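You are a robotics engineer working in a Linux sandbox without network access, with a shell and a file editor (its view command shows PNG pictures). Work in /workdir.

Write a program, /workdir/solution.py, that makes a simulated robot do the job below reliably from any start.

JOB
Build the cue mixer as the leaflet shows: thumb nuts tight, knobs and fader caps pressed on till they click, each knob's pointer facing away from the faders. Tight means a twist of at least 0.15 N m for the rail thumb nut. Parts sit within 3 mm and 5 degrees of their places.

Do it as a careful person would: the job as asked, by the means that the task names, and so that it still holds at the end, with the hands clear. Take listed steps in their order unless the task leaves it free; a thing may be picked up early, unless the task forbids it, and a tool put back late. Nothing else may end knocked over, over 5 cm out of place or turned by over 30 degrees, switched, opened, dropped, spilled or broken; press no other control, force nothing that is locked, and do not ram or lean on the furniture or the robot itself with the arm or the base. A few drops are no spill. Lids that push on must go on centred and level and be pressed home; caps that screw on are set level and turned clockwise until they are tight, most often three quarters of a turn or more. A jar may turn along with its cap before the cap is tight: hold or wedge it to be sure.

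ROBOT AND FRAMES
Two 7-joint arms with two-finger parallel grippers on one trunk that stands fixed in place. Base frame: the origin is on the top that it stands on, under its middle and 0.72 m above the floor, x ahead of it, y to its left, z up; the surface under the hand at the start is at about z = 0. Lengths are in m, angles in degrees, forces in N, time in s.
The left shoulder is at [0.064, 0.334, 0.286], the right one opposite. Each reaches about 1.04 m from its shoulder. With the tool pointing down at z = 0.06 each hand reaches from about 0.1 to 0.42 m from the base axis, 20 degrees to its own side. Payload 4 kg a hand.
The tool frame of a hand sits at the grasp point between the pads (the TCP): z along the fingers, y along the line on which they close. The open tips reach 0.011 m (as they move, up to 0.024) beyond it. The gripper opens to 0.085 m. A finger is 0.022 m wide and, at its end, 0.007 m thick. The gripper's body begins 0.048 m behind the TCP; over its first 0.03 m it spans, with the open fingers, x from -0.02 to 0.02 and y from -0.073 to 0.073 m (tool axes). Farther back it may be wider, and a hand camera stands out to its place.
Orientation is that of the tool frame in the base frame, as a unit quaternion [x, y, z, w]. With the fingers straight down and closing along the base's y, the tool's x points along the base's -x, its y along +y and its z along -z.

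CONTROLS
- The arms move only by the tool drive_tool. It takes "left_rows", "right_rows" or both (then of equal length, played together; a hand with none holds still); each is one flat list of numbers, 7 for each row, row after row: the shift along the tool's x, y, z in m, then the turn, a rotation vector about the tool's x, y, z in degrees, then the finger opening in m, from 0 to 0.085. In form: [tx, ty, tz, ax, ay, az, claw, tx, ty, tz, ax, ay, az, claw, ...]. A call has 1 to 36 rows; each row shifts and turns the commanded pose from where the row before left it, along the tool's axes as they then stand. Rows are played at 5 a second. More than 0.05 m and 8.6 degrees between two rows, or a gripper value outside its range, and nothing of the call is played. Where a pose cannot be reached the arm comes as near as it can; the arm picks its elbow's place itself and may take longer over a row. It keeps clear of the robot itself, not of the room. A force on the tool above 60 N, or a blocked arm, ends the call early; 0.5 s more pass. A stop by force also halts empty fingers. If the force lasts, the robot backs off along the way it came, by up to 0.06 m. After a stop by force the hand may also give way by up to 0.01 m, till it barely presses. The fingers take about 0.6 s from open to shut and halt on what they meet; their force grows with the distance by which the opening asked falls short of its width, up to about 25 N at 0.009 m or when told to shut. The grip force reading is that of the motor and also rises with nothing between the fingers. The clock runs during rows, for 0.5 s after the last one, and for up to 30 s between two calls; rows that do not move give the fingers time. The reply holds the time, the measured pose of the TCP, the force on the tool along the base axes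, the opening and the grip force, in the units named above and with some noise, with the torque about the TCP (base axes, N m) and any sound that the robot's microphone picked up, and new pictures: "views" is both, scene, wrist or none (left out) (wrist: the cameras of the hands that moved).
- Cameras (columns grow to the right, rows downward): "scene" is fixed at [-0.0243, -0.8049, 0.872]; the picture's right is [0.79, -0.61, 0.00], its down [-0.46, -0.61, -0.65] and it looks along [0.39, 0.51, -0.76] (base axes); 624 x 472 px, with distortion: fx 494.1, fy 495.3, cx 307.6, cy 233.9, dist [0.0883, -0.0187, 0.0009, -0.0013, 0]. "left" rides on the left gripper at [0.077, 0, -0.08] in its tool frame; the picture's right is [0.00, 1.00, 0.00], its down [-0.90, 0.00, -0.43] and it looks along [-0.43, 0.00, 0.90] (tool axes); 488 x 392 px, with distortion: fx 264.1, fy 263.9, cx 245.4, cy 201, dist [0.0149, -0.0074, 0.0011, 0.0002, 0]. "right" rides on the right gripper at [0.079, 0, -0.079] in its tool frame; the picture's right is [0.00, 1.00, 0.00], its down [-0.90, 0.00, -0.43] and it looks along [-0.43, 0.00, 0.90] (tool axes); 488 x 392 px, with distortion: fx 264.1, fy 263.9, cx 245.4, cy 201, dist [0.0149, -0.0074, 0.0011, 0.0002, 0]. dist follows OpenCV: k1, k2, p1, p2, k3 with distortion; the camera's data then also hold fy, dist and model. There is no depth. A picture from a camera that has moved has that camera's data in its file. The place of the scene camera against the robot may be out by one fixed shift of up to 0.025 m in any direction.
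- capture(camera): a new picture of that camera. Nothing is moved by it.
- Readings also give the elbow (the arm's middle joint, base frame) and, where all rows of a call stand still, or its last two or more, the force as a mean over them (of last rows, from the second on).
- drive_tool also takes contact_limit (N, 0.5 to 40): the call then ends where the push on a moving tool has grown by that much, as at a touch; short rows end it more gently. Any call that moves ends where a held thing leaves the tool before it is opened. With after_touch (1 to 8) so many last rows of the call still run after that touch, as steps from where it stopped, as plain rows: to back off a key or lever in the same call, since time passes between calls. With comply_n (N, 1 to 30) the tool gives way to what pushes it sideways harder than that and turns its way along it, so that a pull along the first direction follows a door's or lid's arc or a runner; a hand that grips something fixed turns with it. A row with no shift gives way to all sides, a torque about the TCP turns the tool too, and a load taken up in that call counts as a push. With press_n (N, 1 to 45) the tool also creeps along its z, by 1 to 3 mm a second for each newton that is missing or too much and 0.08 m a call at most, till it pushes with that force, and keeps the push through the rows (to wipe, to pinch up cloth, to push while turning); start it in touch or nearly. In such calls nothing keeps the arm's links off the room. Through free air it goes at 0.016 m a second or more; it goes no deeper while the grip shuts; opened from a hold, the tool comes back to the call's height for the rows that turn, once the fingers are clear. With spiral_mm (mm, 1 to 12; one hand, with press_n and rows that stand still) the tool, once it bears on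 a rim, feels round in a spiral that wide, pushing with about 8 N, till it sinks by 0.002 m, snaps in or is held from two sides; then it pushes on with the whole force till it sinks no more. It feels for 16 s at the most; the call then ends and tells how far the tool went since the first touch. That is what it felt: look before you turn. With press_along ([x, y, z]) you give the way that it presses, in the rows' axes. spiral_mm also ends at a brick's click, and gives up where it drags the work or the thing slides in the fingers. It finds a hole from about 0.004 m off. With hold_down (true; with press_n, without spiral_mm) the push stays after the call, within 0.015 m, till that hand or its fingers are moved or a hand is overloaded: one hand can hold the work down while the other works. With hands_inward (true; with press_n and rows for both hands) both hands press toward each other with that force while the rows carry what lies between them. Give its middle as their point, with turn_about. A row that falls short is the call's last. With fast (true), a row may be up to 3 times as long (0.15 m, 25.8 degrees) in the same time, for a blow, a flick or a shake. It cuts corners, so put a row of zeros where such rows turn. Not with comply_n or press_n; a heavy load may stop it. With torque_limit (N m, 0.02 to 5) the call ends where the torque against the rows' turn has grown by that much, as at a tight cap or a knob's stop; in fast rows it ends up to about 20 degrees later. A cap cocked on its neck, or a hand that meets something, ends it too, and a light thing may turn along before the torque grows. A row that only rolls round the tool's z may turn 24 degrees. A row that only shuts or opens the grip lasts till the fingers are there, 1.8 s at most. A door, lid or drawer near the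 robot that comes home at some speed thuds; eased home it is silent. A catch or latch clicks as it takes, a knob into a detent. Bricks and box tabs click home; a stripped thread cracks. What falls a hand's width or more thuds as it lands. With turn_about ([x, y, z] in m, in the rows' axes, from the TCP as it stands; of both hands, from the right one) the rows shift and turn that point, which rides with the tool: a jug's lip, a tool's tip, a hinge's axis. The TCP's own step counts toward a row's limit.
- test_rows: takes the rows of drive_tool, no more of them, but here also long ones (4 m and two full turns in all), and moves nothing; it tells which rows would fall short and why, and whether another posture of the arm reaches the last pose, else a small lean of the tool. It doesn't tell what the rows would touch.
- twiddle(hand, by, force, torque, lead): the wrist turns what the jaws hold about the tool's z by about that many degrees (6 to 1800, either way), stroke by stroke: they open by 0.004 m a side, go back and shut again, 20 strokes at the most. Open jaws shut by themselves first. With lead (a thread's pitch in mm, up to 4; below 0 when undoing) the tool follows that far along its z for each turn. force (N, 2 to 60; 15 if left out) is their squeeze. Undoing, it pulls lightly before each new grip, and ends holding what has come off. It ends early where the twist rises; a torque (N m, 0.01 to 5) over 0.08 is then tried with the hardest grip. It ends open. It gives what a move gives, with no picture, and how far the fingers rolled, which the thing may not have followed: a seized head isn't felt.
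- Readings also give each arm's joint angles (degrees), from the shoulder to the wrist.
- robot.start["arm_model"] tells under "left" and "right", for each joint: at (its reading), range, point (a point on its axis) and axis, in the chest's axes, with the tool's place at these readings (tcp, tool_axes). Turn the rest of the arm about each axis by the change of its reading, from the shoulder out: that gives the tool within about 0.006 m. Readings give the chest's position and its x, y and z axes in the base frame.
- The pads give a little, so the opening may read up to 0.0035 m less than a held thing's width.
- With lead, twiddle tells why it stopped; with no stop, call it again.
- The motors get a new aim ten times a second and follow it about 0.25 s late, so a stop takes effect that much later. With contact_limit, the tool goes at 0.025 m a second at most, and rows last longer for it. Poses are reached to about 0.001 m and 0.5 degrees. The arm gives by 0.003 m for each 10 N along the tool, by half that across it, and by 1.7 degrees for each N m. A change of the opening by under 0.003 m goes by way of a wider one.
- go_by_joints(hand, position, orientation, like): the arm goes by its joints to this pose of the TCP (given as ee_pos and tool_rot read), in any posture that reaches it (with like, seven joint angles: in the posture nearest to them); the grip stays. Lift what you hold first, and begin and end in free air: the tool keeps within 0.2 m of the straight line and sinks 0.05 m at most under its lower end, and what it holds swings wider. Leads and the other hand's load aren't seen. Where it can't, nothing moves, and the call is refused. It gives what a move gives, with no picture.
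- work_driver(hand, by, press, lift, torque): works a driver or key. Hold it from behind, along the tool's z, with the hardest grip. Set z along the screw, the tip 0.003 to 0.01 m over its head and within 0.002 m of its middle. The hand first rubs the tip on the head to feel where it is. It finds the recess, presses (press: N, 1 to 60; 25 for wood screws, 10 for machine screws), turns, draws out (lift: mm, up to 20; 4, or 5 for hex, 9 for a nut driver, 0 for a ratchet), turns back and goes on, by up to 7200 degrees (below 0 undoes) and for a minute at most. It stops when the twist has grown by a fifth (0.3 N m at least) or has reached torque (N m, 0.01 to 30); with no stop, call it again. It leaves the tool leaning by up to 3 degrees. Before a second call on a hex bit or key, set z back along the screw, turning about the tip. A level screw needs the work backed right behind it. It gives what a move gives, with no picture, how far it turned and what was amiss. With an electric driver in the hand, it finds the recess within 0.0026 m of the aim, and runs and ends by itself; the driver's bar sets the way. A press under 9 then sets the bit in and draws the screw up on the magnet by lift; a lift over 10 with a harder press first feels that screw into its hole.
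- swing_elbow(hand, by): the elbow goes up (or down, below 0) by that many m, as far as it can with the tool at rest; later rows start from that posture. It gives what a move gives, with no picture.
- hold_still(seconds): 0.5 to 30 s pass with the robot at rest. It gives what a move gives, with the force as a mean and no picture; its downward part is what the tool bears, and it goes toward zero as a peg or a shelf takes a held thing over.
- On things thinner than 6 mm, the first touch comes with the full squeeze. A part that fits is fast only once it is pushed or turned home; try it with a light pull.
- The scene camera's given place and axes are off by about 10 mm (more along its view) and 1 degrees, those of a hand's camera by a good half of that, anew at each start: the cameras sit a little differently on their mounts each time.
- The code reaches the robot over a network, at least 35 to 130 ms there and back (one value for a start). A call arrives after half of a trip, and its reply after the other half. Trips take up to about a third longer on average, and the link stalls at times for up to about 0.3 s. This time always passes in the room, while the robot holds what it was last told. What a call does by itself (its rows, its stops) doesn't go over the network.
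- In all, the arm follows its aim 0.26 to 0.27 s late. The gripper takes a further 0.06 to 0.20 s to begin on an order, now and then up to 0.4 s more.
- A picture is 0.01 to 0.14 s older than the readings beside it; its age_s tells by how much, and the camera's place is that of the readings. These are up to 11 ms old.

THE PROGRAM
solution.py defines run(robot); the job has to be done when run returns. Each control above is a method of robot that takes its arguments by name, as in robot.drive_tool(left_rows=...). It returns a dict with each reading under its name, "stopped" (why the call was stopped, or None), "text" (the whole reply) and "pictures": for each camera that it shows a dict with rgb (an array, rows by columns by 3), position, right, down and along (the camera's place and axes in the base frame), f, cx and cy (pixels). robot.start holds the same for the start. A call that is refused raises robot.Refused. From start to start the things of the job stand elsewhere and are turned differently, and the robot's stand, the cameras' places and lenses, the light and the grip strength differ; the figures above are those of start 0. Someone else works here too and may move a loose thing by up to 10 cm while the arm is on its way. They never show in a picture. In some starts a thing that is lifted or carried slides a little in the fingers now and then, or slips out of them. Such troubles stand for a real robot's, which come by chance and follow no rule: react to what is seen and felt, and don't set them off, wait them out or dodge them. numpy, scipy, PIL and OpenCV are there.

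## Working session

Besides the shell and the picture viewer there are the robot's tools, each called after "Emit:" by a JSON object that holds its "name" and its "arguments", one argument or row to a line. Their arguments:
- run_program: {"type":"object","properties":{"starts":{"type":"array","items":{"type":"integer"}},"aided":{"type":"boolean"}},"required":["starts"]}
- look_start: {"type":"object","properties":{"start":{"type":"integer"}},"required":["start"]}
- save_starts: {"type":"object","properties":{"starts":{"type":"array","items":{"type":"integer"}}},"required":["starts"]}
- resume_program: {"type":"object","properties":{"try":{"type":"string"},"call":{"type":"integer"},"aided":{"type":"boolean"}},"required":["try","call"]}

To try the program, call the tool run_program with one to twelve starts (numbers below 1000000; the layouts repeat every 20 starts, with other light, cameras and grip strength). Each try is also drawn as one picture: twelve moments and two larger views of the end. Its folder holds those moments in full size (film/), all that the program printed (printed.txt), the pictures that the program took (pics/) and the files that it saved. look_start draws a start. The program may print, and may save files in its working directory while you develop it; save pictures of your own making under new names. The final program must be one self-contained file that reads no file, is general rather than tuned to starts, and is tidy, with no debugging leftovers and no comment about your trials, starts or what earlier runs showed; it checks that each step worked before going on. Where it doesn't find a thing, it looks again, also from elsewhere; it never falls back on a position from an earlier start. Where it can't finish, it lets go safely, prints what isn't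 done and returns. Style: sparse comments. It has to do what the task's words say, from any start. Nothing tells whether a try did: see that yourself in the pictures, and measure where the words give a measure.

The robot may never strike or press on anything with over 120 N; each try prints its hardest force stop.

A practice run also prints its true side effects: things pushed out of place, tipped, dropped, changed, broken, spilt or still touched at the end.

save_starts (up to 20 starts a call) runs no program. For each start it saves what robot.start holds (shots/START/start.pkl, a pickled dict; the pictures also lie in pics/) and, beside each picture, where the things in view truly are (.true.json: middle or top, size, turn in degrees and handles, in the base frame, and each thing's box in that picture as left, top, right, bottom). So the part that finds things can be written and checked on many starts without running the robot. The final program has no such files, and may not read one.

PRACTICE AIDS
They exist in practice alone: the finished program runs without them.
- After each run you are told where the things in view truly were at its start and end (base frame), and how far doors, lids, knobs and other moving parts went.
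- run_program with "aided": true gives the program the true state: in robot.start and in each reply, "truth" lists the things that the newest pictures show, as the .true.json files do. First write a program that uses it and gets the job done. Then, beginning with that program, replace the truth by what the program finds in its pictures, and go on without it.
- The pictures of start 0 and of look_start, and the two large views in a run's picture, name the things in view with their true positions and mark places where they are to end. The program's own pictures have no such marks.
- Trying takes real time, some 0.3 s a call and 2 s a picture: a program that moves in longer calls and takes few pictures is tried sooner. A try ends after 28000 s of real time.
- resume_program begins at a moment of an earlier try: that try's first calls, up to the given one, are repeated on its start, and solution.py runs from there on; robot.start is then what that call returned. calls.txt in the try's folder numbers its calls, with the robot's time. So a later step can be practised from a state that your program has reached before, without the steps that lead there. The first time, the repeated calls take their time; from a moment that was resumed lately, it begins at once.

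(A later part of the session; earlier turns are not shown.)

```bash
cd /workdir && cat src/a_geom.py src/b_vision.py
```

```text
"""Builds the cue mixer with two arms. Lengths are in mm, angles in degrees, poses are 4x4 matrices."""
import itertools

import cv2
import numpy as np
from scipy import ndimage
from scipy.optimize import least_squares
from scipy.spatial import cKDTree
from scipy.spatial.transform import Rotation

HANDS = ("left", "right")
SIDE = {"left": 1, "right": -1}
UP = np.array([0.0, 0.0, 1.0])
norm = np.linalg.norm


# ---------------------------------------------------------------- geometry

def pose(xyz=(0, 0, 0), yaw=0.0, pitch=0.0, roll=0.0):
    xyz = np.asarray(xyz, float)
    angles = np.stack(np.broadcast_arrays(yaw, pitch, roll, xyz[..., 0])[:3], -1)
    T = np.zeros(angles.shape[:-1] + (4, 4))
    turns = Rotation.from_euler("ZYX", angles.reshape(-1, 3), degrees=True).as_matrix()
    T[..., :3, :3] = turns.reshape(angles.shape[:-1] + (3, 3))
    T[..., :3, 3] = xyz
    T[..., 3, 3] = 1
    return T


def downward(xyz, yaw, lean=0.0):
    """Tool pose with its camera side toward yaw; a positive lean raises that side."""
    return pose(xyz, yaw, -np.asarray(lean, float), 180)


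def inv(T):
    return np.linalg.inv(T)


def apply(T, X):
    X = np.asarray(X, float)
    if X.ndim == 1:
        return T[..., :3, :3] @ X + T[..., :3, 3]
    return X @ np.swapaxes(T[..., :3, :3], -1, -2) + T[..., None, :3, 3]


def shifted(T, by):
    return pose(by) @ T


def nudged(T, step):
    """T after a shift and a turn (a rotation vector) along its own axes."""
    D = np.eye(4)
    D[:3, :3] = cv2.Rodrigues(np.radians(step[3:6]))[0]
    D[:3, 3] = step[:3]
    return T @ D


def unit(v):
    return v / np.maximum(norm(v, axis=-1, keepdims=True), 1e-9)


def wrap(angle):
    return (angle + 180) % 360 - 180


def azimuth(v):
    return np.degrees(np.arctan2(v[..., 1], v[..., 0]))


def heading(angle):
    a = np.radians(angle)
    return np.stack([np.cos(a), np.sin(a), 0 * a], -1)


def angle_between(a, b):
    return np.degrees(np.arccos(np.clip((unit(a) * unit(b)).sum(-1), -1, 1)))


def turn_between(A, B):
    trace = (A[..., :3, :3] * B[..., :3, :3]).sum((-1, -2))
    return np.degrees(np.arccos(np.clip((trace - 1) / 2, -1, 1)))


def grid(*axes):
    return np.stack(np.meshgrid(*axes, indexing="ij"), -1).reshape(-1, len(axes)).astype(float)


# ---------------------------------------------------------------- arm and gripper

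SHOULDER = {h: np.array([60.0, 330.0 * SIDE[h], 286.0]) for h in HANDS}
UPPER_ARM, FOREARM, WRIST = 420.8, 314.3, 309.5
JOINT_SIGNS = {"left": [-1, 1, 1, 1, 1, 1, 1], "right": [1, 1, -1, 1, -1, 1, -1]}
JOINT_LOW = np.array([-150, -60, -1, 12, -120, -113, -160])
JOINT_HIGH = np.array([95, 110, 1, 142.5, 120, 113, 160])


def joints(hand, T):
    """Elbow-up joint angles for tool poses."""
    w = T[..., :3, 3] - WRIST * T[..., :3, 2] - SHOULDER[hand]
    reach = norm(w, axis=-1)
    bend = np.arccos(np.clip((reach ** 2 - UPPER_ARM ** 2 - FOREARM ** 2) / (2 * UPPER_ARM * FOREARM), -1, 1))
    lift = np.arccos(w[..., 2] / reach) - np.arctan2(FOREARM * np.sin(bend), UPPER_ARM + FOREARM * np.cos(bend))
    forearm = pose(yaw=azimuth(w), pitch=np.degrees(lift + bend))
    M = np.swapaxes(forearm, -1, -2) @ T
    flip = np.where(M[..., 0, 2] < 0, -1, 1)
    wrist = [np.arctan2(flip * M[..., 1, 2], flip * M[..., 0, 2]), flip * np.arccos(np.clip(M[..., 2, 2], -1, 1)),
             np.arctan2(-flip * M[..., 2, 1], flip * M[..., 2, 0])]
    return np.degrees(np.stack([np.radians(azimuth(w)), lift, 0 * lift, bend] + wrist, -1)) * JOINT_SIGNS[hand]


def tool_at(hand, q):
    q = (q * JOINT_SIGNS[hand]).T
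    elbow = pose(SHOULDER[hand], q[0], q[1]) @ pose(UPPER_ARM * UP, q[2], q[3])
    return elbow @ pose(FOREARM * UP, q[4], q[5]) @ pose(WRIST * UP, q[6] + 180)


def slack(hand, T):
    """Degrees left to the nearest joint limit; below zero where the pose is out of reach."""
    q = joints(hand, T)
    return np.delete(np.minimum(q - JOINT_LOW, JOINT_HIGH - q), 2, -1).min(-1)


def fingertip(opening):
    return float(np.interp(opening, [0, 18, 30, 50, 85], [24.0, 24.3, 23.6, 20.9, 11.0]))


def gripper_boxes(opening, shut=None):
    """Low and high corners, in the tool frame, of the fingers as they go from opening to shut, and of the hand."""
    y, inner, tip = opening / 2, (opening if shut is None else shut) / 2, fingertip(opening)
    half = np.array([[(-11, inner, tip - 40), (11, y + 7.5, tip)],
                     [(-10, inner + 5, tip - 46), (10, y + 13, tip - 10)],
                     [(-15, 0, -48), (15, min(y + 38, 73), tip - 45)],
                     [(-20, 0, -78), (20, 60 + 0.3 * y, -48)]])
    rest = [[(-40, -62, -110), (40, 62, -78)], [(40, -28, -115), (105, 28, -66)], [(-46, -46, -350), (76, 46, -110)]]
    return np.concatenate([half, np.sort(half * [1, -1, 1], axis=1), rest])


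def corners(low, high):
    return grid(*zip(low, high))


def straight(A, B, step=40.0):
    """Poses from after A up to B."""
    count = max(1, int(np.ceil(max(norm(B[:3, 3] - A[:3, 3]) / step, turn_between(A, B) / 8))))
    D = inv(A) @ B
    whole = np.r_[D[:3, 3], Rotation.from_matrix(D[:3, :3]).as_rotvec(degrees=True)]
    return [nudged(A, whole * i / count) for i in range(1, count + 1)]


# ---------------------------------------------------------------- pictures

class Mount:
    """Correction of a hand camera's reported pose, and the colour in which it shows the table."""

    def __init__(self):
        self.shift = np.zeros(3)
        self.offset = np.zeros(6)
        self.table_colour = np.zeros(3)


class View:
    def __init__(self, hand, reply, mount):
        pic = reply["pictures"][hand]
        self.hand, self.mount, self.rgb = hand, mount, np.ascontiguousarray(pic["rgb"], np.uint8)
        self.focal, self.middle = np.array([pic["f"], pic.get("fy", pic["f"])]), np.array([pic["cx"], pic["cy"]])
        self.dist = np.array(pic.get("dist", np.zeros(5)), float)
        self.size = np.array(self.rgb.shape[1::-1])
        self.reported = pose(1000 * np.array(pic["position"]))
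        self.reported[:3, :3] = Rotation.from_matrix(np.transpose([pic["right"], pic["down"], pic["along"]])).as_matrix()
        self.tool, self.opening = tool_reading(reply, hand), 1000 * reply[hand + "_opening"]
        self.update()

    def place(self):
        self.T = nudged(shifted(self.reported, -self.mount.shift), self.mount.offset)
        self.eye = self.T[:3, 3]

    def update(self):
        """Applies the mount's correction and masks the gripper."""
        self.place()
        clear = np.zeros(self.rgb.shape[:2], np.uint8)
        clear[3:-3, 3:-3] = 1
        for box in gripper_boxes(self.opening)[:8]:
            self.blank(clear, apply(self.tool, corners(*box)), 2 if self.mount.offset.any() else 24)
        self.clear = clear

    def blank(self, mask, X, border):
        if ((X - self.eye) @ self.T[:3, 2]).min() > 5:
            hull = cv2.convexHull(np.clip(self.project(X), -5000, 5000).round().astype(np.int32))
            cv2.fillConvexPoly(mask, hull, 0)
            cv2.polylines(mask, [hull], True, 0, 2 * border + 1)

    def project(self, X):
        Y = (X - self.eye) @ self.T[:3, :3]
        depth = np.maximum(Y[..., 2], 1e-3)
        x, y = Y[..., 0] / depth, Y[..., 1] / depth
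        a, b = np.clip(x, -1.1, 1.1), np.clip(y, -1.1, 1.1)
        r = a * a + b * b
        k1, k2, p1, p2, k3 = self.dist
        gain = 1 + r * (k1 + r * (k2 + r * k3))
        bent = [x * gain + 2 * p1 * a * b + p2 * (r + 2 * a * a), y * gain + p1 * (r + 2 * b * b) + 2 * p2 * a * b]
        return np.stack(bent, -1) * self.focal + self.middle

    def lookup(self, image, uv):
        at = np.clip(uv, 0, self.size - 1).round().astype(int)
        return image[at[..., 1], at[..., 0]]

    def shows(self, X):
        return self.lookup(self.clear, self.project(X)) > 0

    def sample(self, uv):
        """Colours at a 2-D array of pixel positions."""
        return cv2.remap(self.rgb.astype(np.float32), np.clip(uv, -9, 999).astype(np.float32), None, cv2.INTER_CUBIC,
                         borderMode=cv2.BORDER_REPLICATE).clip(0)

    def scale(self, X):
        """Pixels for each mm at a point."""
        return self.focal[0] / max((X - self.eye) @ self.T[:3, 2], 30.0)


def tool_reading(reply, hand):
    T = pose(1000 * np.array(reply[hand + "_ee_pos"]))
    T[:3, :3] = Rotation.from_quat(reply[hand + "_tool_rot"]).as_matrix()
    return T


def log_colour(rgb):
    return np.log(rgb.astype(np.float32) + 10)


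# ---------------------------------------------------------------- shapes of the things

RIM, EDGE, HOLE, LIGHT_LINE, DARK_LINE = range(5)
TINTS = {"red": (1, -0.8, -0.2), "orange": (1, -0.6, -0.4), "blue": (-0.8, -0.2, 1), "black": (-0.5, -0.4, 0.3),
         "brass": (0.6, 0.5, -1.2), "cream": (1.0, -0.6, 0.5), "green": (-1.6, 1.9, -0.3), "yellow": (0.3, 1, -1.2),
         "grey": (-0.2, -1.6, 2.1), "steel": (-0.5, -0.8, 1.7), "wood": (1.2, -0.6, -0.6), "paper": (1.5, -1.6, 0.6)}


def line(a, b, kind=EDGE, count=8, facing=UP):
    """Rows of point, direction, facing and kind. A RIM runs anticlockwise round its tinted side."""
    a, b = np.array(a, float), np.array(b, float)
    points = a + (np.arange(count)[:, None] + 0.5) / count * (b - a)
    return np.c_[points, np.tile(np.r_[unit(b - a), facing, kind], (count, 1))]


def ring(centre, radius, count=32):
    return centre + radius * heading(np.arange(count) * 360 / count)


def circle(centre, radius, kind=EDGE, count=10, facing=UP):
    along = heading(np.arange(count) * 360 / count + 90)
    return np.c_[ring(centre, radius, count), along, np.tile(np.r_[facing, kind], (count, 1))]


def block(low, high, step=6.0):
    """Points on the faces of a box."""
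    X = grid(*[np.linspace(a, b, int(np.ceil((b - a) / step)) + 1) for a, b in zip(low, high)])
    return X[((X == low) | (X == high)).any(1)]


def lathe(profile, count=32):
    return np.concatenate([ring((0, 0, z), r, count) for r, z in profile])


class Shape:
    """hull: corners of the tinted convex body; marks: lines on it; solid: points on its whole surface.

    Of a shiny box only the upper face shows the tint, as its sides mirror the ground."""

    def __init__(self, hull, marks, solid, samples=32, shiny=False):
        self.hull, self.solid, self.samples, self.shiny = hull, np.concatenate(solid), samples, shiny
        self.marks = np.concatenate(marks) if marks else np.zeros((0, 10))
        self.radius = norm(self.solid, axis=1).max()

    def edges(self, view, T):
        """Model points that should lie on edges in the view, their pixels, image normals and kinds."""
        m = self.marks
        m = m[(unit(apply(inv(T), view.eye) - m[:, :3]) * m[:, 6:9]).sum(1) > 0.35]
        X, ahead, kind = m[:, :3], m[:, :3] + 0.2 * m[:, 3:6], m[:, 9]
        if self.hull is not None:
            hull = self.hull[np.argsort(np.sign(self.hull) @ T[2, :3])[4:]] if self.shiny else self.hull
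            uv = view.project(apply(T, hull))
            loop = cv2.convexHull(uv.astype(np.float32), clockwise=True, returnPoints=False)[:, 0]
            loop = np.r_[loop, loop[0]]
            run = np.r_[0, np.cumsum(norm(np.diff(uv[loop], axis=0), axis=1))]
            at = np.interp((np.arange(self.samples) + 0.5) / self.samples * run[-1], run, np.arange(len(run)))
            i = np.minimum(at.astype(int), len(loop) - 2)
            side = hull[loop[i + 1]] - hull[loop[i]]
            rim = hull[loop[i]] + (at - i)[:, None] * side
            X, ahead, kind = np.r_[X, rim], np.r_[ahead, rim + 0.2 * unit(side)], np.r_[kind, np.full(len(rim), RIM)]
        uv = view.project(apply(T, X))
        along = unit(view.project(apply(T, ahead)) - uv)
        return X, uv, along[:, ::-1] * [-1, 1], kind


STUDS = grid([-104, 104], [82, -82])
BAYS = (-66, -22, 22, 66)


def frame_shapes():
    """The frame by the marks that stay in view all through the job, and by all that it shows while it is empty."""
    trim = [line((100, -92.75, 38.6), (-100, -92.75, 38.6), RIM, 20), line((-100, -98.95, 38.6), (100, -98.95, 38.6), RIM, 20),
            line((-100, 100.05, 37.8), (100, 100.05, 37.8), EDGE, 16)]
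    bare = [circle((x, y, 41.3), 7.25) for x, y in STUDS] + [line((x, -12, 12), (x, 43, 12), LIGHT_LINE) for x in BAYS]
    for s in (-1, 1):
        trim += [line((s * 117.55, s * 66, 38.3), (s * 117.55, -s * 66, 38.3), RIM, 16),
                 line((s * 128, -s * 90, 38.3), (s * 128, s * 90, 38.3), RIM, 16)]
        bare += [line((s * 86.55, -65, 37.7), (s * 86.55, 65, 37.7), count=14),
                 line((-80, s * 71.35, 38), (80, s * 71.35, 38), count=14)]
    body = block((-128, -101, 3), (128, 101, 39), 7)
    solid = [body[body[:, 2] > 3]] + [lathe([(3, 50), (3, 59)], 6) + (x, y, 0) for x, y in STUDS]
    return Shape(None, trim, solid), Shape(None, trim + bare, solid)


FRAME_TRIM, BARE_FRAME = frame_shapes()
STRIP_SHAPE = Shape(corners((-21.3, -89.85, 6.15), (21.3, 89.85, 7.1)),
                    [line((0, -69, 7.2), (0, -56, 7.2), DARK_LINE, 4), line((0, -38, 7.2), (0, -26, 7.2), DARK_LINE, 4)],
                    [block((-21.5, -90, 5), (21.5, 90, 7.1)), block((-18, -70, -22), (18, 70, 4), 9),
                     block((-7, -12, 7), (7, 0, 21.5), 5), block((-4, -48, 7), (4, -46, 16)),
                     block((-3, 19, 7), (3, 25, 20.5)), block((-3, 54, 7), (3, 60, 20.5))], 64)
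RAIL_SHAPE = Shape(corners((-113.7, -7.8, -3.9), (113.7, 7.8, 3.9)),
                   [circle((x, 0, 4.3 * s), 3.45, HOLE, 10, s * UP) for x in (-104, 104) for s in (-1, 1)],
                   [block((-114, -8, -4.5), (114, 8, 4.5))], 72, shiny=True)
NUT_SHAPE = Shape(lathe([(6.9, -7.5), (10.75, -2.6), (10.7, 7.15)]),
                  [circle((0, 0, 7.5), 3.2, HOLE, 12), circle((0, 0, -7.5), 4, HOLE, 12, -UP),
                   circle((0, 0, 7.4), 10.3, count=14), circle((0, 0, -7.4), 7.1, count=14, facing=-UP)],
                  [lathe([(7, -7.5), (10.9, -2.5), (10.9, 2.5), (10.9, 7.5), (4, 7.5)], 16)])
KNOB_SHAPE = Shape(lathe([(9.3, -8.9), (9.3, -6), (8.4, 8.65)]), [], [lathe([(9.2, -9), (9.2, 0), (9.2, 9), (3, 9)], 16)])
POINTER = Shape(None, [line((0, 1.2, 9.7), (0, 8.6, 9.7), LIGHT_LINE, 12),
                       line((0, 9.4, -4), (0, 9.4, 7), LIGHT_LINE, 8, (0, 1, 0))], [KNOB_SHAPE.solid])
CAP_SHAPE = Shape(corners((-7.9, -10.9, -6.65), (7.9, 10.9, 6.1)), [line((-6, 0, 7.4), (6, 0, 7.4), LIGHT_LINE)],
                  [block((-8, -11, -7), (8, 11, 7), 5)])
LEAFLET_LEAN = 29.5
LEAFLET = Shape(apply(pose(pitch=LEAFLET_LEAN), corners((0, -215, 0), (0, 215, 300))), [],
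                [apply(pose(pitch=LEAFLET_LEAN), block((0, -218, 0), (0, 218, 305), 12))], 60)


# ---------------------------------------------------------------- fitting shapes to pictures

def edge_maps(view, tint, low, high, spread):
    """For 16 directions, how clearly the tint falls off that way, within a window of the picture."""
    window = np.s_[low[1]:high[1], low[0]:high[0]]
    f = cv2.GaussianBlur(log_colour(view.rgb[window]) @ np.float32(tint), (0, 0), 0.9)
    gx, gy = cv2.Sobel(f, -1, 1, 0) / -8, cv2.Sobel(f, -1, 0, 1) / -8
    size = np.hypot(gx, gy) + 1e-6
    strength = size / (size + 0.05)
    kernel = cv2.getStructuringElement(cv2.MORPH_ELLIPSE, (2 * spread + 1,) * 2)
    maps = np.array([cv2.dilate(strength * np.clip((gx * c + gy * s) / size, 0, 1) ** 6, kernel)
                     for c, s, _ in heading(np.arange(16) * 22.5).astype(np.float32)])
    maps[:, view.clear[window] == 0] = 0.25
    return maps


def search(shape, tint, views, centres, turns, step, keep=4):
    """The best distinct poses among all the centres and turns, each with the share of its outline that is seen."""
    middle = centres.mean(0)
    scores = np.zeros((len(turns), len(centres)), np.float32)
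    for view in views:
        at = view.project(centres)
        reach = 1.6 * shape.radius * view.scale(middle) + 4
        low = np.clip(at.min(0) - reach, 0, view.size - 8).astype(int)
        high = np.clip(at.max(0) + reach, low + 8, view.size).astype(int)
        pad = int(min(2 * reach, 120))
        maps = edge_maps(view, tint, low, high, int(0.6 * step * view.scale(middle)))
        maps = np.pad(maps, ((0, 0), (pad, pad), (pad, pad)), constant_values=0.25)
        stride = np.array([1, maps.shape[2]])
        moves = (at - view.project(middle)).round().astype(int) @ stride
        for i, turn in enumerate(turns):
            _, uv, normal, kind = shape.edges(view, shifted(turn, middle))
            way = (azimuth(normal) / 22.5).round().astype(int) % 16
            start = (way * maps[0].size + (uv - low + pad).round().astype(int) @ stride)[kind == RIM]
            if len(start):
                scores[i] += maps.take(start[:, None] + moves, mode="clip").mean(0)
    where, best = scores.argmax(1), scores.max(1) / len(views)
    found = []
    for i in np.argsort(-best):
        T = shifted(turns[i], centres[where[i]])
        if all(turn_between(T, U) > 25 or norm(T[:3, 3] - U[:3, 3]) > 4 * step for _, U in found):
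            found.append((best[i], T))
            if len(found) == keep:
                break
    return found


def measure(shape, tint, view, T, window, fine):
    """Looks along the normals of the model's edges. Gives model points, pixels found, normals and weights."""
    X, uv, normal, kind = shape.edges(view, T)
    use = (view.lookup(view.clear, uv) > 0) & (fine | (kind == RIM))
    X, uv, normal, kind = X[use], uv[use], normal[use], kind[use, None]
    if not len(X):
        return X, uv, normal, np.zeros(0)
    steps = np.arange(-window - 4, window + 4.01, 0.25)
    colours = view.sample(uv[:, None] + steps[:, None] * normal[:, None])
    response = fall = -4 * ndimage.gaussian_filter1d(log_colour(colours) @ tint, 3.2, axis=1, order=1)
    if fine:
        grey = colours.mean(2)
        level = grey.mean(1, keepdims=True)
        slope = 4 * norm(ndimage.gaussian_filter1d(colours, 2.4, axis=1, order=1), axis=2) / (level + 10)
        width = np.clip(3.4 * view.scale(T[:3, 3]), 4.5, 8)
        ridge = -3 * width ** 2 * ndimage.gaussian_filter1d(grey - level, width, axis=1, order=2) / (level + 10)
        rising = np.gradient(grey, axis=1) > 0
        response = np.select([kind == RIM, kind == EDGE, kind == HOLE, kind == LIGHT_LINE],
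                             [slope * np.clip(0.4 + fall / 0.04, 0, 1), slope, slope * rising, ridge], -ridge)
    response, steps = response[:, 16:-16], steps[16:-16]
    inner = response[:, 1:-1]
    peaks = np.where((inner >= response[:, :-2]) & (inner > response[:, 2:]), inner, 0)
    k = (peaks / (1 + (steps[1:-1] / window) ** 2)).argmax(1)
    rows = np.arange(len(k))
    a, b, c = response[rows, k], response[rows, k + 1], response[rows, k + 2]
    offset = steps[k + 1] + np.clip(0.125 * (a - c) / np.minimum(a - 2 * b + c, -1e-9), -0.25, 0.25)
    return X, uv + offset[:, None] * normal, normal, np.clip(peaks[rows, k] / 0.05 - 0.3, 0, 1)


def refine(shape, tint, views, T, windows=(5, 3, 2, 1.5, 1.5), free=(30,) * 6, axes=np.eye(4)):
    """Fits a pose to the edges in the views. free: how far it is expected to be off, along and about the axes.

    Gives the pose and the share of the model's edges that agree with the pictures."""
    pivot = shifted(axes, T[:3, 3] - axes[:3, 3])
    start, moved, quality = inv(pivot) @ T, np.zeros(6), 0.0
    prior = np.diag(0.25 / np.square(free))
    for window in windows:
        found = [measure(shape, tint, view, T, window, window <= 2) for view in views]
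        weight = np.concatenate([f[3] for f in found])
        if weight.sum() < 5:
            return T, 0.0
        poses = np.array([nudged(pivot, moved + d) @ start for d in np.r_[np.zeros((1, 6)), 0.01 * np.eye(6)]])
        errors = np.hstack([((view.project(apply(poses, X)) - uv) * normal).sum(-1)
                            for view, (X, uv, normal, _) in zip(views, found)])
        error, J, step = errors[0], (errors[1:] - errors[0]).T / 0.01, np.zeros(6)
        for softness in (window, window / 2, window / 4, window / 4):
            w = weight / (1 + ((error + J @ step) / softness) ** 2)
            step = -np.linalg.solve((J.T * w) @ J + prior, (J.T * w) @ error + prior @ moved)
        moved += step
        T = nudged(pivot, moved) @ start
        quality = float(np.mean(weight * np.exp(-((error + J @ step) / 0.8) ** 2)))
    return T, quality


def find_frame(views):
    """The frame's pose from the view that shows it best, or None."""
    best = (0.5, None)
    for view in views:
        along = view.T[:3, 2]
        below = view.eye - along * (view.eye[2] - 38) / along[2]
        centres = grid(np.arange(-330, 331, 8), np.arange(-330, 331, 8), [-38]) + below
        centres = centres[view.shows(centres + 38 * UP)]
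        found = search(FRAME_TRIM, TINTS["wood"], [view], centres, pose(yaw=np.arange(0, 360, 4)), 8, 1)
        best = max([best] + found, key=lambda fit: fit[0])
    return best[1]


def refit_frame(views, frame, windows, reach):
    T, quality = refine(FRAME_TRIM, TINTS["wood"], views, frame, windows, (reach, reach, 0.01, 0.01, 0.01, reach / 4))
    return quality, pose([T[0, 3], T[1, 3], 0], azimuth(T[:3, 0]))


def calibrate(views, frame):
    """Fits the hand cameras' mounts and the frame's pose to pictures of the bare frame."""
    mounts = {view.hand: view.mount for view in views}
    for hand, mount in mounts.items():
        own = [view for view in views if view.hand == hand]
        A = np.concatenate([np.c_[view.reported[:3, :3], np.eye(3)] for view in own] + [0.05 * np.eye(6)[3:]])
        b = np.concatenate([view.reported[:3, 3] - view.tool[:3, 3] for view in own] + [np.zeros(3)])
        mount.shift = np.linalg.lstsq(A, b, rcond=None)[0][3:]
    used, found = [], []
    for view in views:
        view.place()
        if view.shows(apply(frame, FRAME_TRIM.marks[:, :3])).mean() > 0.55:
            near = frame[:3, 3] + grid(np.arange(-36, 37, 3), np.arange(-36, 37, 3), [0])
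            turns = pose(yaw=azimuth(frame[:3, 0]) + np.arange(-3, 4))
            T = search(FRAME_TRIM, TINTS["wood"], [view], near, turns, 8, 1)[0][1]
            T, quality = refine(BARE_FRAME, TINTS["wood"], [view], T, (9, 6, 4, 3, 2, 1.5), (30, 30, 15, 1, 1, 5))
            if quality > 0.36:
                used.append(view)
                found.append(measure(BARE_FRAME, TINTS["wood"], view, T, 1.5, True))

    def errors(x):
        for i, mount in enumerate(mounts.values()):
            mount.offset = x[3 + 6 * i:9 + 6 * i]
        T, out = pose([x[0], x[1], 0], x[2]), [x[3:] * np.tile([0.03] * 3 + [0.3] * 3, len(mounts))]
        for view, (X, uv, normal, weight) in zip(used, found):
            view.place()
            out.append(weight * ((view.project(apply(T, X)) - uv) * normal).sum(1))
        return np.concatenate(out)

    x = np.concatenate([frame[:2, 3], [azimuth(frame[:3, 0])]] + [mount.offset for mount in mounts.values()])
    for softness in (3, 0.4, 0.2):
        x = least_squares(errors, x, loss="soft_l1" if softness > 1 else "cauchy", f_scale=softness, max_nfev=25).x
        errors(x)
        frame = pose([x[0], x[1], 0], x[2])
        found = [measure(BARE_FRAME, TINTS["wood"], view, frame, 1.5, True) for view in used]
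    for view in views:
        view.update()
    return frame
```

```bash
cd /workdir && cat src/c_world.py
```

```text
# ---------------------------------------------------------------- colours

# Log of red over green, of blue over green and of green, each less the table's.
PAINTS = {"table": [(0, 0, 0.1), (0, 0, -0.4), (0, 0.01, -0.9)],
          "board": [(0.23, -0.28, 0.15), (0.27, -0.34, -0.3), (0.13, -0.16, -0.1), (0.22, -0.25, -0.8)],
          "grey": [(0.055, 0.1, 0.15), (0.055, 0.1, -0.2), (0, 0.15, 0.55)],
          "black": [(0.06, 0.08, -0.7), (0.05, 0.06, -1.4), (0.15, -0.05, -1.2)],
          "cream": [(0.11, -0.08, 0.33), (0.04, -0.04, 0.55)],
          "paper": [(0.13, 0.03, 0.2)],
          "green": [(-0.34, -0.33, -0.05), (-0.2, -0.2, 0.2)],
          "yellow": [(0.22, -0.68, 0.25), (0.32, -0.65, -0.5), (0.1, -0.42, 0.45), (0.2, -0.5, -0.9)],
          "orange": [(0.62, -0.45, -0.3), (0.5, -0.35, 0.1), (0.65, -0.4, -1)],
          "red": [(0.85, -0.03, -0.7), (0.45, 0.02, -0.1)],
          "blue": [(-0.27, 0.5, -0.5), (-0.1, 0.4, 0.1)]}
LABELS = list(PAINTS)
SHOWS_AS = {"brass": ["yellow", "cream"], "steel": ["grey"], "black": ["black", "grey"], "ground": ["table", "board"],
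            "print": ["paper", "cream"], "any": LABELS[2:]}


def chroma(rgb):
    r, g, b = np.moveaxis(log_colour(rgb), -1, 0)
    return np.stack([r - g, b - g, g], -1)


def table_colour(views):
    """The commonest bright colour in the views."""
    C = np.concatenate([chroma(cv2.blur(v.rgb, (5, 5))[::4, ::4])[v.clear[::4, ::4] > 0] for v in views])
    C = C[C[:, 2] > np.percentile(C[:, 2], 90) - 0.5]
    counts, a, b = np.histogram2d(C[:, 0], C[:, 1], bins=120, range=[(-0.6, 0.6), (-0.8, 0.4)])
    i, j = np.unravel_index(ndimage.gaussian_filter(counts, 1).argmax(), counts.shape)
    return np.median(C[norm(C[:, :2] - [a[i], b[j]], axis=1) < 0.05], 0)


def paint_of(view, rgb):
    """The nearest paint to each of a 2-D array of colours."""
    weights = np.float32([1, 1, 0.03])
    paints = np.float32([paint for name in LABELS for paint in PAINTS[name]])
    owners = np.uint8([i for i, name in enumerate(LABELS) for _ in PAINTS[name]])
    return np.array([owners[(2 * row @ (paints * weights).T - paints ** 2 @ weights).argmax(1)]
                     for row in chroma(rgb) - np.float32(view.mount.table_colour)])


def paint_labels(view):
    labels = paint_of(view, cv2.GaussianBlur(view.rgb, (0, 0), 0.7))
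    green = np.ascontiguousarray(view.rgb[..., 1])
    labels[counts_as("ground")[labels] & (green < 0.55 * cv2.medianBlur(green, 31))] = LABELS.index("black")
    return labels


def counts_as(colour):
    return np.array([name in SHOWS_AS.get(colour, [colour]) for name in LABELS])


def share_showing(colour, views, X):
    hits = [counts_as(colour)[paint_of(v, v.sample(v.project(X)[None]))[0]][v.shows(X)] for v in views]
    return np.concatenate(hits + [[False]]).mean()


class Mosaic:
    """What share of the views show each colour over each cell of the table. Known things are left out."""

    CELL = 4.0
    CORNER = np.array([-220.0, -1100.0])
    SIZE = (330, 550)

    def __init__(self, views):
        self.views = views
        self.labels = [(paint_labels(view) + 1) * view.clear for view in views]
        self.cache = {}

    @classmethod
    def point(cls, cells, z):
        xy = cls.CORNER + cls.CELL * np.asarray(cells)
        return np.concatenate([xy, np.full(xy.shape[:-1] + (1,), z)], -1)

    @classmethod
    def cell(cls, X):
        at = np.clip(((X[..., :2] - cls.CORNER) / cls.CELL).round().astype(int), 0, np.array(cls.SIZE) - 1)
        return at[..., 0], at[..., 1]

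    def leave_out(self, X, border=1):
        for view, labels in zip(self.views, self.labels):
            view.blank(labels, X, border)

    def share(self, colour, z):
        """The share of the views that show the colour, and how many views see the cell."""
        if z not in self.cache:
            X = self.point(np.moveaxis(np.indices(self.SIZE), 0, -1), z)
            self.cache = {z: [view.lookup(np.arange(view.clear.size, dtype=np.int32).reshape(view.clear.shape),
                                          view.project(X)) for view in self.views]}
        found = np.array([labels.take(at) for labels, at in zip(self.labels, self.cache[z])])
        seen = (found > 0).sum(0).astype(np.float32)
        return np.r_[False, counts_as(colour)][found].sum(0).astype(np.float32) / np.maximum(seen, 1), seen

    def contrast(self, share, length, width, yaws, apart=1):
        """How much more of the share lies in a rectangle than round it, at its best yaw."""
        reach = int((length / 2 + 16) / self.CELL)
        X = grid(*[np.arange(-reach, reach + 1) * self.CELL] * 2, [0])
        maps = []
        for yaw in yaws:
            out = (abs(apply(pose(yaw=-yaw), X)[:, :2]) - [length / 2, width / 2]).max(1).reshape(2 * reach + 1, -1)
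            inside, around = out <= 0, (out > 7) & (out <= 15)
            maps.append(cv2.filter2D(share, -1, np.float32(inside / inside.sum() - apart * around / around.sum())))
        return np.max(maps, 0), np.asarray(yaws)[np.argmax(maps, 0)]

    def peaks(self, score, least, apart):
        found = []
        cells = np.argwhere((score > least) & (score >= ndimage.maximum_filter(score, 3)))
        for cell in sorted(cells, key=lambda c: -score[tuple(c)]):
            if all(norm(cell - other) * self.CELL > apart for other in found):
                found.append(cell)
        return [tuple(cell) for cell in found]


# ---------------------------------------------------------------- parts and their places

class Kind:
    """hold: middle of what the fingers pinch; depth: how far the tips go past it; widths: across its y and x;
    spins: turns about z that leave it the same; entry: how far over its seat it first meets the mixer."""

    def __init__(self, name, shape, hold, depth, widths, spins=(0,), entry=0.0):
        self.name, self.shape, self.hold, self.depth = name, shape, np.array(hold, float), depth
        self.widths, self.spins, self.entry = widths, np.array(spins, float), entry
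        self.round = widths[0] == widths[1]
        self.small = shape.radius < 20


STRIP = Kind("strip", STRIP_SHAPE, (0, -6, 14), 5, (12, 14), entry=24)
RAIL = Kind("rail", RAIL_SHAPE, (0, 0, 0), 2.7, (16, None), (0, 180), 18)
NUT = Kind("thumb nut", NUT_SHAPE, (0, 0, 2.5), 5, (21.7, 21.7), range(0, 360, 30), 9)
KNOB = Kind("knob", KNOB_SHAPE, (0, 0, 0), 4, (18.4, 18.4), entry=11.2)
CAP = Kind("fader cap", CAP_SHAPE, (0, 0, 0), 4, (22, 16), (0, 180), 8)
SMALL_KINDS = {"red": (KNOB, CAP), "blue": (KNOB, CAP), "black": (KNOB, CAP), "orange": (CAP,), "brass": (NUT,)}


class Thing:
    """A loose part. A small one has no kind until it has been looked at closely."""

    def __init__(self, kind, colour, T, certainty=1.0):
        self.kind, self.colour, self.T, self.certainty, self.trouble = kind, colour, T, certainty, 0

    @property
    def middle(self):
        return self.T[:3, 3]

    def points(self):
        return apply(self.T, self.kind.shape.solid if self.kind else lathe([(13, -6), (13, 3), (13, 12), (4, 12)], 16))


class Slot:
    def __init__(self, kind, colour, xyz):
        self.kind, self.colour, self.T = kind, colour, pose(xyz)
        self.done = self.doubtful = False

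    def __str__(self):
        return f"{self.colour} {self.kind.name} at ({self.T[0, 3]:.0f}, {self.T[1, 3]:.0f})"


def leaflet_steps():
    """The places on the frame, in the leaflet's order."""
    knobs = ("red", "blue", "black")
    return ([Slot(STRIP, colour, (x, 0, 34)) for x, colour in zip(BAYS, ("cream", "green", "yellow", "grey"))]
            + [Slot(RAIL, "steel", (0, y, 45.4)) for y in (82, -82)]
            + [Slot(NUT, "brass", (x, y, 57.5)) for x, y in STUDS]
            + [Slot(KNOB, colour, (x, y, 52)) for y in (57, 22) for x, colour in zip(BAYS, knobs)]
            + [Slot(CAP, colour, (x, -47, 49.5)) for x, colour in zip(BAYS, knobs + ("orange",))])


# ---------------------------------------------------------------- recognising parts

def line_contrast(views, T, X, across):
    """How much brighter each line of points X on the part's top is than its flanks, and how well the top is seen."""
    total, weight = np.zeros(len(X)), 0.0
    for view in views:
        middle = apply(T, X.mean((0, 1)))
        facing = unit(view.eye - middle) @ T[:3, 2] - 0.2
        if facing > 0 and view.shows(middle):
            on, a, b = (view.sample(view.project(apply(T, X + s * across[:, None]))).mean(2) for s in (0, 1, -1))
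            level = 0.5 * np.exp(view.mount.table_colour[2]) + 0.5 * np.median(a + b) / 2
            total += facing * np.median(on - np.where(on > (a + b) / 2, np.maximum(a, b), np.minimum(a, b)), 1) / level
            weight += facing
    return total / max(weight, 1e-6), weight


def aligned_pointer(colour, views, T):
    """The knob's pose turned so that its y lies on the stripe over its top and side, and how clear that stripe is."""
    m, turns, total = POINTER.marks, T @ pose(yaw=np.arange(0, 360, 3.0)), 0.0
    for view in views:
        on, a, b = (log_colour(view.sample(view.project(apply(turns, m[:, :3] + [s, 0, 0]))).min(2)) for s in (0, 2.3, -2.3))
        facing = (unit(apply(inv(turns), view.eye)[:, None] - m[:, :3]) * m[:, 6:9]).sum(2) > 0.3
        total += (np.tanh((on - np.maximum(a, b)) / 0.2).clip(-0.2) * facing).mean(1) / len(views)
    total = ndimage.gaussian_filter1d(total, 1, mode="wrap")
    T, aside = turns[total.argmax()], 1.2 if len(views) == 1 else 0.1
    fit = refine(POINTER, TINTS[colour], views, T, (2, 1.5, 1.5), (aside, aside, 0.3, 0.1, 0.1, 20), T)[0]
    return T @ pose(yaw=azimuth(T[:3, :3].T @ fit[:3, 0])), total.max()


def markings(kind, views, T):
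    """Evidence that the part's printed side and ends are the way round that T has them."""
    if kind is KNOB:
        angles = np.arange(0, 360, 4.0)
        spokes = heading(angles + 90)[:, None] * np.linspace(2, 7, 7)[:, None] + 9.2 * UP
        contrast, seen = line_contrast(views, T, spokes, 2.6 * heading(angles))
        return seen * np.tanh((contrast.max() - 0.07) / 0.07)
    if kind is CAP:
        contrast, seen = line_contrast(views, T, grid(np.linspace(-5, 5, 7), [0], [7.2])[None], 2.6 * heading([90]))
        return seen * np.tanh((contrast[0] - 0.05) / 0.07)
    if kind is STRIP:
        slot = grid([0], np.r_[-68:-53:2, -40:-26:2], [6.7])
        contrast, seen = line_contrast(views, T, slot[None], 4 * heading([0]))
        return -seen * contrast[0]
    return 0.0


def judge(kind, colour, views, T):
    """Refines a pose and gives it with a score of how well edges and colours agree."""
    shape = kind.shape
    T, quality = refine(shape, TINTS[colour], views, T, (3, 2, 1.5, 1.5) if kind.small else (7, 5, 3, 2, 1.5, 1.5))
    middle = shape.hull.mean(0)
    inner = middle + np.concatenate([(shape.hull - middle) * k for k in (0.45, 0.6, 0.75)])
    painted = share_showing(colour, views, apply(T, inner))
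    filled = 1.0 if kind.small else share_showing("any", views, apply(T, 0.8 * shape.solid[::7]))
    sunk = max(0.0, -2.5 - apply(T, shape.solid)[:, 2].min())
    return quality * min(1, painted / 0.5) * filled ** 2 / (1 + sunk / 3), T


def right_way_round(kind, colour, views, T):
    """Among the poses with the same outline, the one that the markings and the part's footing speak for."""
    body = pose(kind.shape.hull.mean(0) * (kind is not KNOB))
    twins = [T @ body @ pose(yaw=yaw, roll=roll) @ inv(body)
             for roll in (0, 180) for yaw in ((0, 180) if kind is STRIP else (0,))]
    options = []
    for twin in twins:
        score, twin = judge(kind, colour, views, twin)
        options.append((score + markings(kind, views, twin) + 0.1 * twin[2, 2], score, twin))
    _, score, T = max(options, key=lambda option: option[0])
    return score, T


def resting_turns(kind, yaws, flat):
    """Ways that a part may stand (flat), or lie and lean."""
    if flat:
        return pose(roll=[0, 180]) if kind is NUT else pose(yaw=[0.0] if kind.round else yaws)
    if kind.round:
        yaw, pitch = grid(np.arange(0, 360, 20), np.arange(22.5, 181 if kind is NUT else 91, 22.5)).T
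        return pose(yaw=yaw, pitch=pitch) @ pose(yaw=-yaw)
    if kind is CAP:
        leans = [(0, r) for r in (-60, -30, 30, 60, 90)] + [(p, 0) for p in (-60, -30, 30, 60, 90)]
        return np.concatenate([pose(0 * UP, yaws, *lean) for lean in leans])
    if kind is STRIP:
        yaw, pitch, roll = grid(yaws, [-14, 0, 14], [-82, -50, -22, 0, 22, 50, 82]).T
        return pose(yaw=yaw, roll=pitch) @ pose(pitch=roll)
    return pose(0 * UP, *grid(yaws, [-16, -8, 0, 8, 16], [0, 45, 90, 135]).T)


def recognise(kinds, colour, views, near, reach, enough=0.72):
    """The best of the kinds within reach of a rough pose, as score, kind and pose."""
    best = (0.0, None, None)
    for flat in (True, False):
        for kind in kinds:
            step = 1.5 if kind.small else 4.0
            span = np.arange(-reach, reach + 0.1, step)
            centres = near[:3, 3] + grid(span, span, span[near[2, 3] + span > 3])
            yaws = np.arange(0, 180, 12.0) if kind.small else azimuth(near[:3, 0]) + np.arange(-12, 13, 3.0)
            for _, T in search(kind.shape, TINTS[colour], views, centres, resting_turns(kind, yaws, flat), step):
                score, T = judge(kind, colour, views, T)
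                if score > best[0]:
                    best = (score, kind, T)
        if best[0] > enough:
            break
    if best[0] < 0.2:
        return best
    score, T = right_way_round(best[1], colour, views, best[2])
    T = settled(best[1], T)
    return score, best[1], aligned_pointer(colour, views, T)[0] if best[1] is KNOB else T


def pose_in_hand(thing, view, T):
    """The pose of a held part that may have slid in the fingers, or None if it does not show there."""
    kind, best = thing.kind, (0.45 + 0.35 * (thing.kind is KNOB), None)
    free = (0.1, 0.3, 4, 0.1, 0.1, 0.1) if kind.small else (1.5, 0.4, 4, 0.3, 4, 0.5)
    for drop in np.arange(-1.5, 10, 1.5):
        S, quality = refine(kind.shape, TINTS[thing.colour], [view], shifted(T, -drop * UP),
                            (2, 2, 1.5) if kind.small else (5, 3, 2, 1.5, 1.5), free, view.tool)
        if kind is KNOB:
            S, stripe = aligned_pointer(thing.colour, [view], S)
            quality = (quality + stripe) * (stripe > 0.3)
        best = max(best, (quality - 0.015 * norm(S[:3, 3] - T[:3, 3]), S), key=lambda fit: fit[0])
    return best[1]


def sits_right(slot, views, frame):
    kind, goal = slot.kind, frame @ slot.T
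    T, quality = refine(kind.shape, TINTS[slot.colour], views, goal, (2, 2, 1.5, 1.5), (3, 3, 3) + (0.5 if kind.small else 3,) * 3)
    return quality > 0.3 and norm(T[:3, 3] - goal[:3, 3]) < 2.6 and turn_between(T, goal) < (4 if kind.small else 2.2)


def settled(kind, T):
    """The pose without the small errors that resting flat on the table or a board rules out."""
    up = T[2, :3]
    rests = [UP, -UP] + ([unit(up * [1, 1, 0])] if kind.round else list(heading([0, 90, 180, 270])))
    rest = max(rests, key=lambda r: r @ up)
    if angle_between(rest, up) < (9 if kind.small else 1.5):
        T = nudged(T, np.r_[0, 0, 0, unit(np.cross(rest, up)) * angle_between(rest, up)])
        foot = apply(T, kind.shape.solid)[:, 2].min()
        for ground in (0, BOARD):
            if abs(foot - ground) < 2:
                T = shifted(T, (ground - foot) * UP)
    return T


# ---------------------------------------------------------------- what is where

BOARD = 9.0
BULK_MARGINS = np.array([0, 0, 2, 4, 5, 5, 8])


def fixed_points():
    """The arms' bases and the mast between them."""
    foot = [(r, 10) for r in range(0, 50, 10)]
    column = lathe(foot + [(52 if z < 190 else 72, z) for z in range(10, 390, 15)])
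    mast = lathe(foot + [(52 if z < 95 else 30, z) for z in range(10, 760, 14)], 24)
    return [column + SHOULDER[hand] * [1, 1, 0] for hand in HANDS] + [mast, block((-130, -25, 95), (73, 25, 116), 10)]


class Obstacles:
    def __init__(self, points, shunned):
        self.points, self.shunned = np.concatenate(points), shunned
        self.tree = cKDTree(self.points[self.points[:, 2] > BOARD + 0.5])

    def clearance(self, T, opening, shut=None):
        """The least room round the hand, up to 20 mm."""
        boxes = gripper_boxes(opening, shut)[[0, 1, 2, 3, 8, 9, 10]]
        up = T[2, :3] * [1, -np.sign(T[2, 1]), 1]
        room = T[2, 3] + (boxes * up).min(1).sum(1)
        X = apply(inv(T), self.points[self.points[:, 2] > room.min() - 28])
        X[:, 1] = abs(X[:, 1])
        X = X[(X[:, 1] < 100) & (abs(X[:, 0] - 30) < 105) & (X[:, 2] < 45)]
        if len(X):
            room = np.minimum(room, np.maximum(boxes[:, None, 0] - X, X - boxes[:, None, 1]).max(2).min(1))
        return min((room - BULK_MARGINS).min(), 20.0)

    def distance(self, X):
        return min(self.tree.query(X, distance_upper_bound=40)[0].min(), 40.0)


class World:
    def __init__(self):
        self.frame = None
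        self.slots = leaflet_steps()
        self.things, self.not_found, self.shunned = [], [], []
        self.fixed = fixed_points()
        self.leaflet, self.clutter = [], []
        self.top = self.table = self.boards = np.zeros(Mosaic.SIZE, bool)

    def mixer_points(self):
        return [apply(self.frame, BARE_FRAME.solid)] + [apply(self.frame @ slot.T, slot.kind.shape.solid)
                                                         for slot in self.slots if slot.done]

    def obstacles(self, but=None):
        mixer = [] if self.frame is None else self.mixer_points()
        return Obstacles(self.fixed + self.leaflet + self.clutter + mixer + [Mosaic.point(np.argwhere(self.boards), BOARD)]
                         + [thing.points() for thing in self.things if thing is not but], self.shunned)

    def free_room(self, but=None):
        """For each cell, the distance to the nearest thing, board or table edge."""
        free = self.table.copy()
        free[Mosaic.cell(self.obstacles(but).points)] = False
        return ndimage.distance_transform_edt(free) * Mosaic.CELL

    def outlying(self, X):
        """How far each point lies outside the part of the table that the big things span; below zero inside it."""
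        known = np.concatenate(self.mixer_points() + self.leaflet + self.fixed[:2] + [Mosaic.point(np.argwhere(self.boards), 0)])
        outline = cv2.convexHull(known[known[:, 2] < 40, :2].astype(np.float32))
        return -np.array([cv2.pointPolygonTest(outline, (x, y), True) for x, y, _ in X])

    def on_mixer(self, at):
        return (abs(apply(inv(self.frame), at)[:2]) < [135, 108]).all()

    def is_fitted(self, kind, at):
        """Whether a part seen there is one that is in its place already."""
        return any(slot.done and slot.kind.small == kind.small and norm(apply(self.frame, slot.T[:3, 3]) - at) < 9
                   for slot in self.slots)

    def short_of(self, colour):
        wanted = sum(slot.colour == colour and not slot.done for slot in self.slots)
        return max(0, wanted - sum(thing.colour == colour for thing in self.things))

    def take_stock(self, views):
        """Maps the table and all that lies on it anew."""
        mosaic = Mosaic(views)
        self.things = []
        self.find_leaflet(mosaic)
        table, seen = mosaic.share("table", 0)
        table = ndimage.binary_opening((table > 0.4) | (table * seen > 1.5), iterations=3)
        outline = cv2.convexHull(np.argwhere(table)[:, ::-1].astype(np.int32))
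        self.top = cv2.fillConvexPoly(np.zeros(Mosaic.SIZE, np.uint8), outline, 1) > 0
        boards = np.zeros(Mosaic.SIZE, np.uint8)
        wood = ndimage.binary_opening((mosaic.share("board", BOARD)[0] > 0.5) & self.top)
        patches, count = ndimage.label(ndimage.binary_dilation(wood, iterations=7) & ~table)
        for i in range(1, count + 1):
            cells = np.argwhere(wood & (patches == i))
            if len(cells) > 400:
                cv2.fillConvexPoly(boards, cv2.convexHull(cells[:, ::-1].astype(np.int32)), 1)
        self.boards = boards > 0
        self.clutter = []
        self.find_long_parts(mosaic)
        known = np.zeros(Mosaic.SIZE, bool)
        known[Mosaic.cell(self.obstacles().points)] = True
        known = ndimage.binary_fill_holes(ndimage.binary_dilation(known, iterations=7))
        unknown = ndimage.binary_opening(self.top & (seen > 0) & ~table & ~known, iterations=6)
        self.clutter = [Mosaic.point(np.argwhere(unknown[::3, ::3]) * 3, z) for z in (20, 60, 100, 135)]
        self.table = self.top & ~unknown
        self.find_small_parts(mosaic)

    def find_leaflet(self, mosaic):
        """Takes the place and turn with the most paper on the leaflet's face and the least round it."""
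        heights = np.array([4, 50, 110, 180])
        evidence = []
        for z in heights:
            paper, seen = mosaic.share("print", z)
            evidence.append(np.sqrt(seen) * (1.3 * paper - 0.3 - mosaic.share("table", z)[0]))
        inside, around = grid([0], np.arange(-200, 201, 20), heights), grid([0], [-255, -235, 235, 255], heights)
        X = np.concatenate([inside, around, grid([-20], np.arange(-200, 201, 20), heights[:1])])
        X[:, 0] += 5 + X[:, 2] * np.tan(np.radians(LEAFLET_LEAN))
        weights = np.where(np.arange(len(X)) < len(inside), 1.0, -1.0)
        best = (0.0, None)
        for yaw in range(-100, 101, 4):
            moves = (apply(pose(yaw=yaw), X)[:, :2] / -Mosaic.CELL).round().astype(int)
            score = sum(w * np.roll(evidence[i], by, (0, 1)) for w, i, by in zip(weights, heights.searchsorted(X[:, 2]), moves))
            if score.max() > best[0]:
                best = (score.max(), pose(Mosaic.point(np.unravel_index(score.argmax(), Mosaic.SIZE), 0), yaw))
        if best[1] is not None:
            T = refine(LEAFLET, TINTS["paper"], mosaic.views, best[1], (9, 6, 4, 3, 2), (20, 20, 0.01, 0.01, 0.01, 5))[0]
            self.leaflet = [apply(T, LEAFLET.solid)]

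    def leave_out_known(self, mosaic, mixer=True):
        for X in self.leaflet + [thing.points() for thing in self.things] + (self.mixer_points() if mixer else []):
            mosaic.leave_out(X)
        for hand in HANDS:
            mosaic.leave_out(lathe([(48, 0), (48, 200)]) + SHOULDER[hand] * [1, 1, 0])

    def doubt(self, colour, at):
        """How often a close look there has not found a part of that colour."""
        return sum(c == colour and norm((at - where)[:2]) < 15 for c, where in self.not_found)

    def find_long_parts(self, mosaic, z=30):
        self.leave_out_known(mosaic, z < 40)
        wanted = dict.fromkeys((slot.kind, slot.colour) for slot in self.slots[::-1] if not slot.kind.small)
        for own_colour, (kind, colour) in itertools.product((True, False), wanted):
            for _ in range(self.short_of(colour)):
                share = mosaic.share(colour if own_colour else "any", z)[0] * self.top
                score, yaws = mosaic.contrast(share, *((170, 36) if kind is STRIP else (220, 14)), range(0, 180, 6))
                best = (0.7 if own_colour else 0.5, None)
                for cell in mosaic.peaks(score, 0.25, 30)[:3]:
                    T = pose(Mosaic.point(cell, z - 4), yaws[cell] - 90 * (kind is STRIP))
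                    views = sorted(mosaic.views, key=lambda v: angle_between(v.eye - T[:3, 3], UP) / 200
                                   - v.shows(apply(T, kind.shape.solid[::9])).mean())
                    quality, _, fit = recognise([kind], colour, views[:3], T, 20, 0.45)
                    merit = (score[cell] + quality) / (1 + 0.5 * self.doubt(colour, T[:3, 3]))
                    if merit > best[0]:
                        best = (merit, fit if quality > 0.4 else T)
                    if merit > 1:
                        break
                if best[1] is not None:
                    self.things.append(Thing(kind, colour, best[1]))
                    mosaic.leave_out(self.things[-1].points())

    def find_small_parts(self, mosaic):
        taken = np.zeros(Mosaic.SIZE, bool)
        points = self.obstacles().points
        for X in self.leaflet + [points[(points[:, 2] > BOARD + 0.5) & (points[:, 2] < 90)]]:
            taken[Mosaic.cell(X)] = True
        taken = ndimage.binary_erosion(ndimage.binary_fill_holes(ndimage.binary_dilation(taken, iterations=4)), iterations=3)
        allowed = ndimage.binary_erosion(self.table, iterations=4) & ~taken
        allowed &= ndimage.uniform_filter(mosaic.share("ground", 9)[0], 15) > 0.25
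        spots = []
        for z, colour in itertools.product((9, 18), SMALL_KINDS):
            share, seen = mosaic.share(colour, z)
            score = mosaic.contrast(share, 16, 16, [0], 2)[0] * allowed * seen / (seen + 0.3)
            spots += [(score[cell], colour, Mosaic.point(cell, z)) for cell in mosaic.peaks(score, 0.33, 17)]
        for score, colour, at in sorted(spots, key=lambda spot: -spot[0]):
            if self.doubt(colour, at) < 3 and all(norm((at - thing.middle)[:2]) > 17 for thing in self.things):
                self.things.append(Thing(None, colour, pose(at), score))

    def find_on_mixer(self, slot, views):
        """Adds the likeliest part for the slot that lies loose on or against the mixer."""
        kind, colour = slot.kind, slot.colour
        step, tile, heights = (3, 48, np.arange(46, 62, 3)) if kind.small else (5, 70, np.arange(25, 71, 7.5))
        turns = resting_turns(kind, np.arange(0, 180, 18 if kind.small else 4), True)
        if kind.small:
            turns = np.concatenate([turns, resting_turns(kind, np.arange(0, 180, 30), False)[::3 if kind.round else 1]])
        span = np.arange(-tile / 2, tile / 2, step)
        found = []
        for middle in apply(self.frame, tile * grid(np.arange(-2.5, 3), np.arange(-2, 3), [0])):
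            found += search(kind.shape, TINTS[colour], views, middle + grid(span, span, heights), turns, step, 2)
        found = [T for _, T in sorted(found, key=lambda fit: -fit[0]) if not self.is_fitted(kind, T[:3, 3])]
        best = (0.36, None)
        for near in [self.frame @ slot.T] + found[:8]:
            score, _, T = recognise([kind], colour, views, near, 6 if kind.small else 16)
            if score > best[0] and not self.is_fitted(kind, T[:3, 3]):
                best = max(best, (score / (1 + 0.3 * self.doubt(colour, T[:3, 3])), T), key=lambda fit: fit[0])
        if best[1] is not None and all(norm(thing.middle - best[1][:3, 3]) > 9 for thing in self.things):
            self.things.append(Thing(kind, colour, best[1], 0.5))
```

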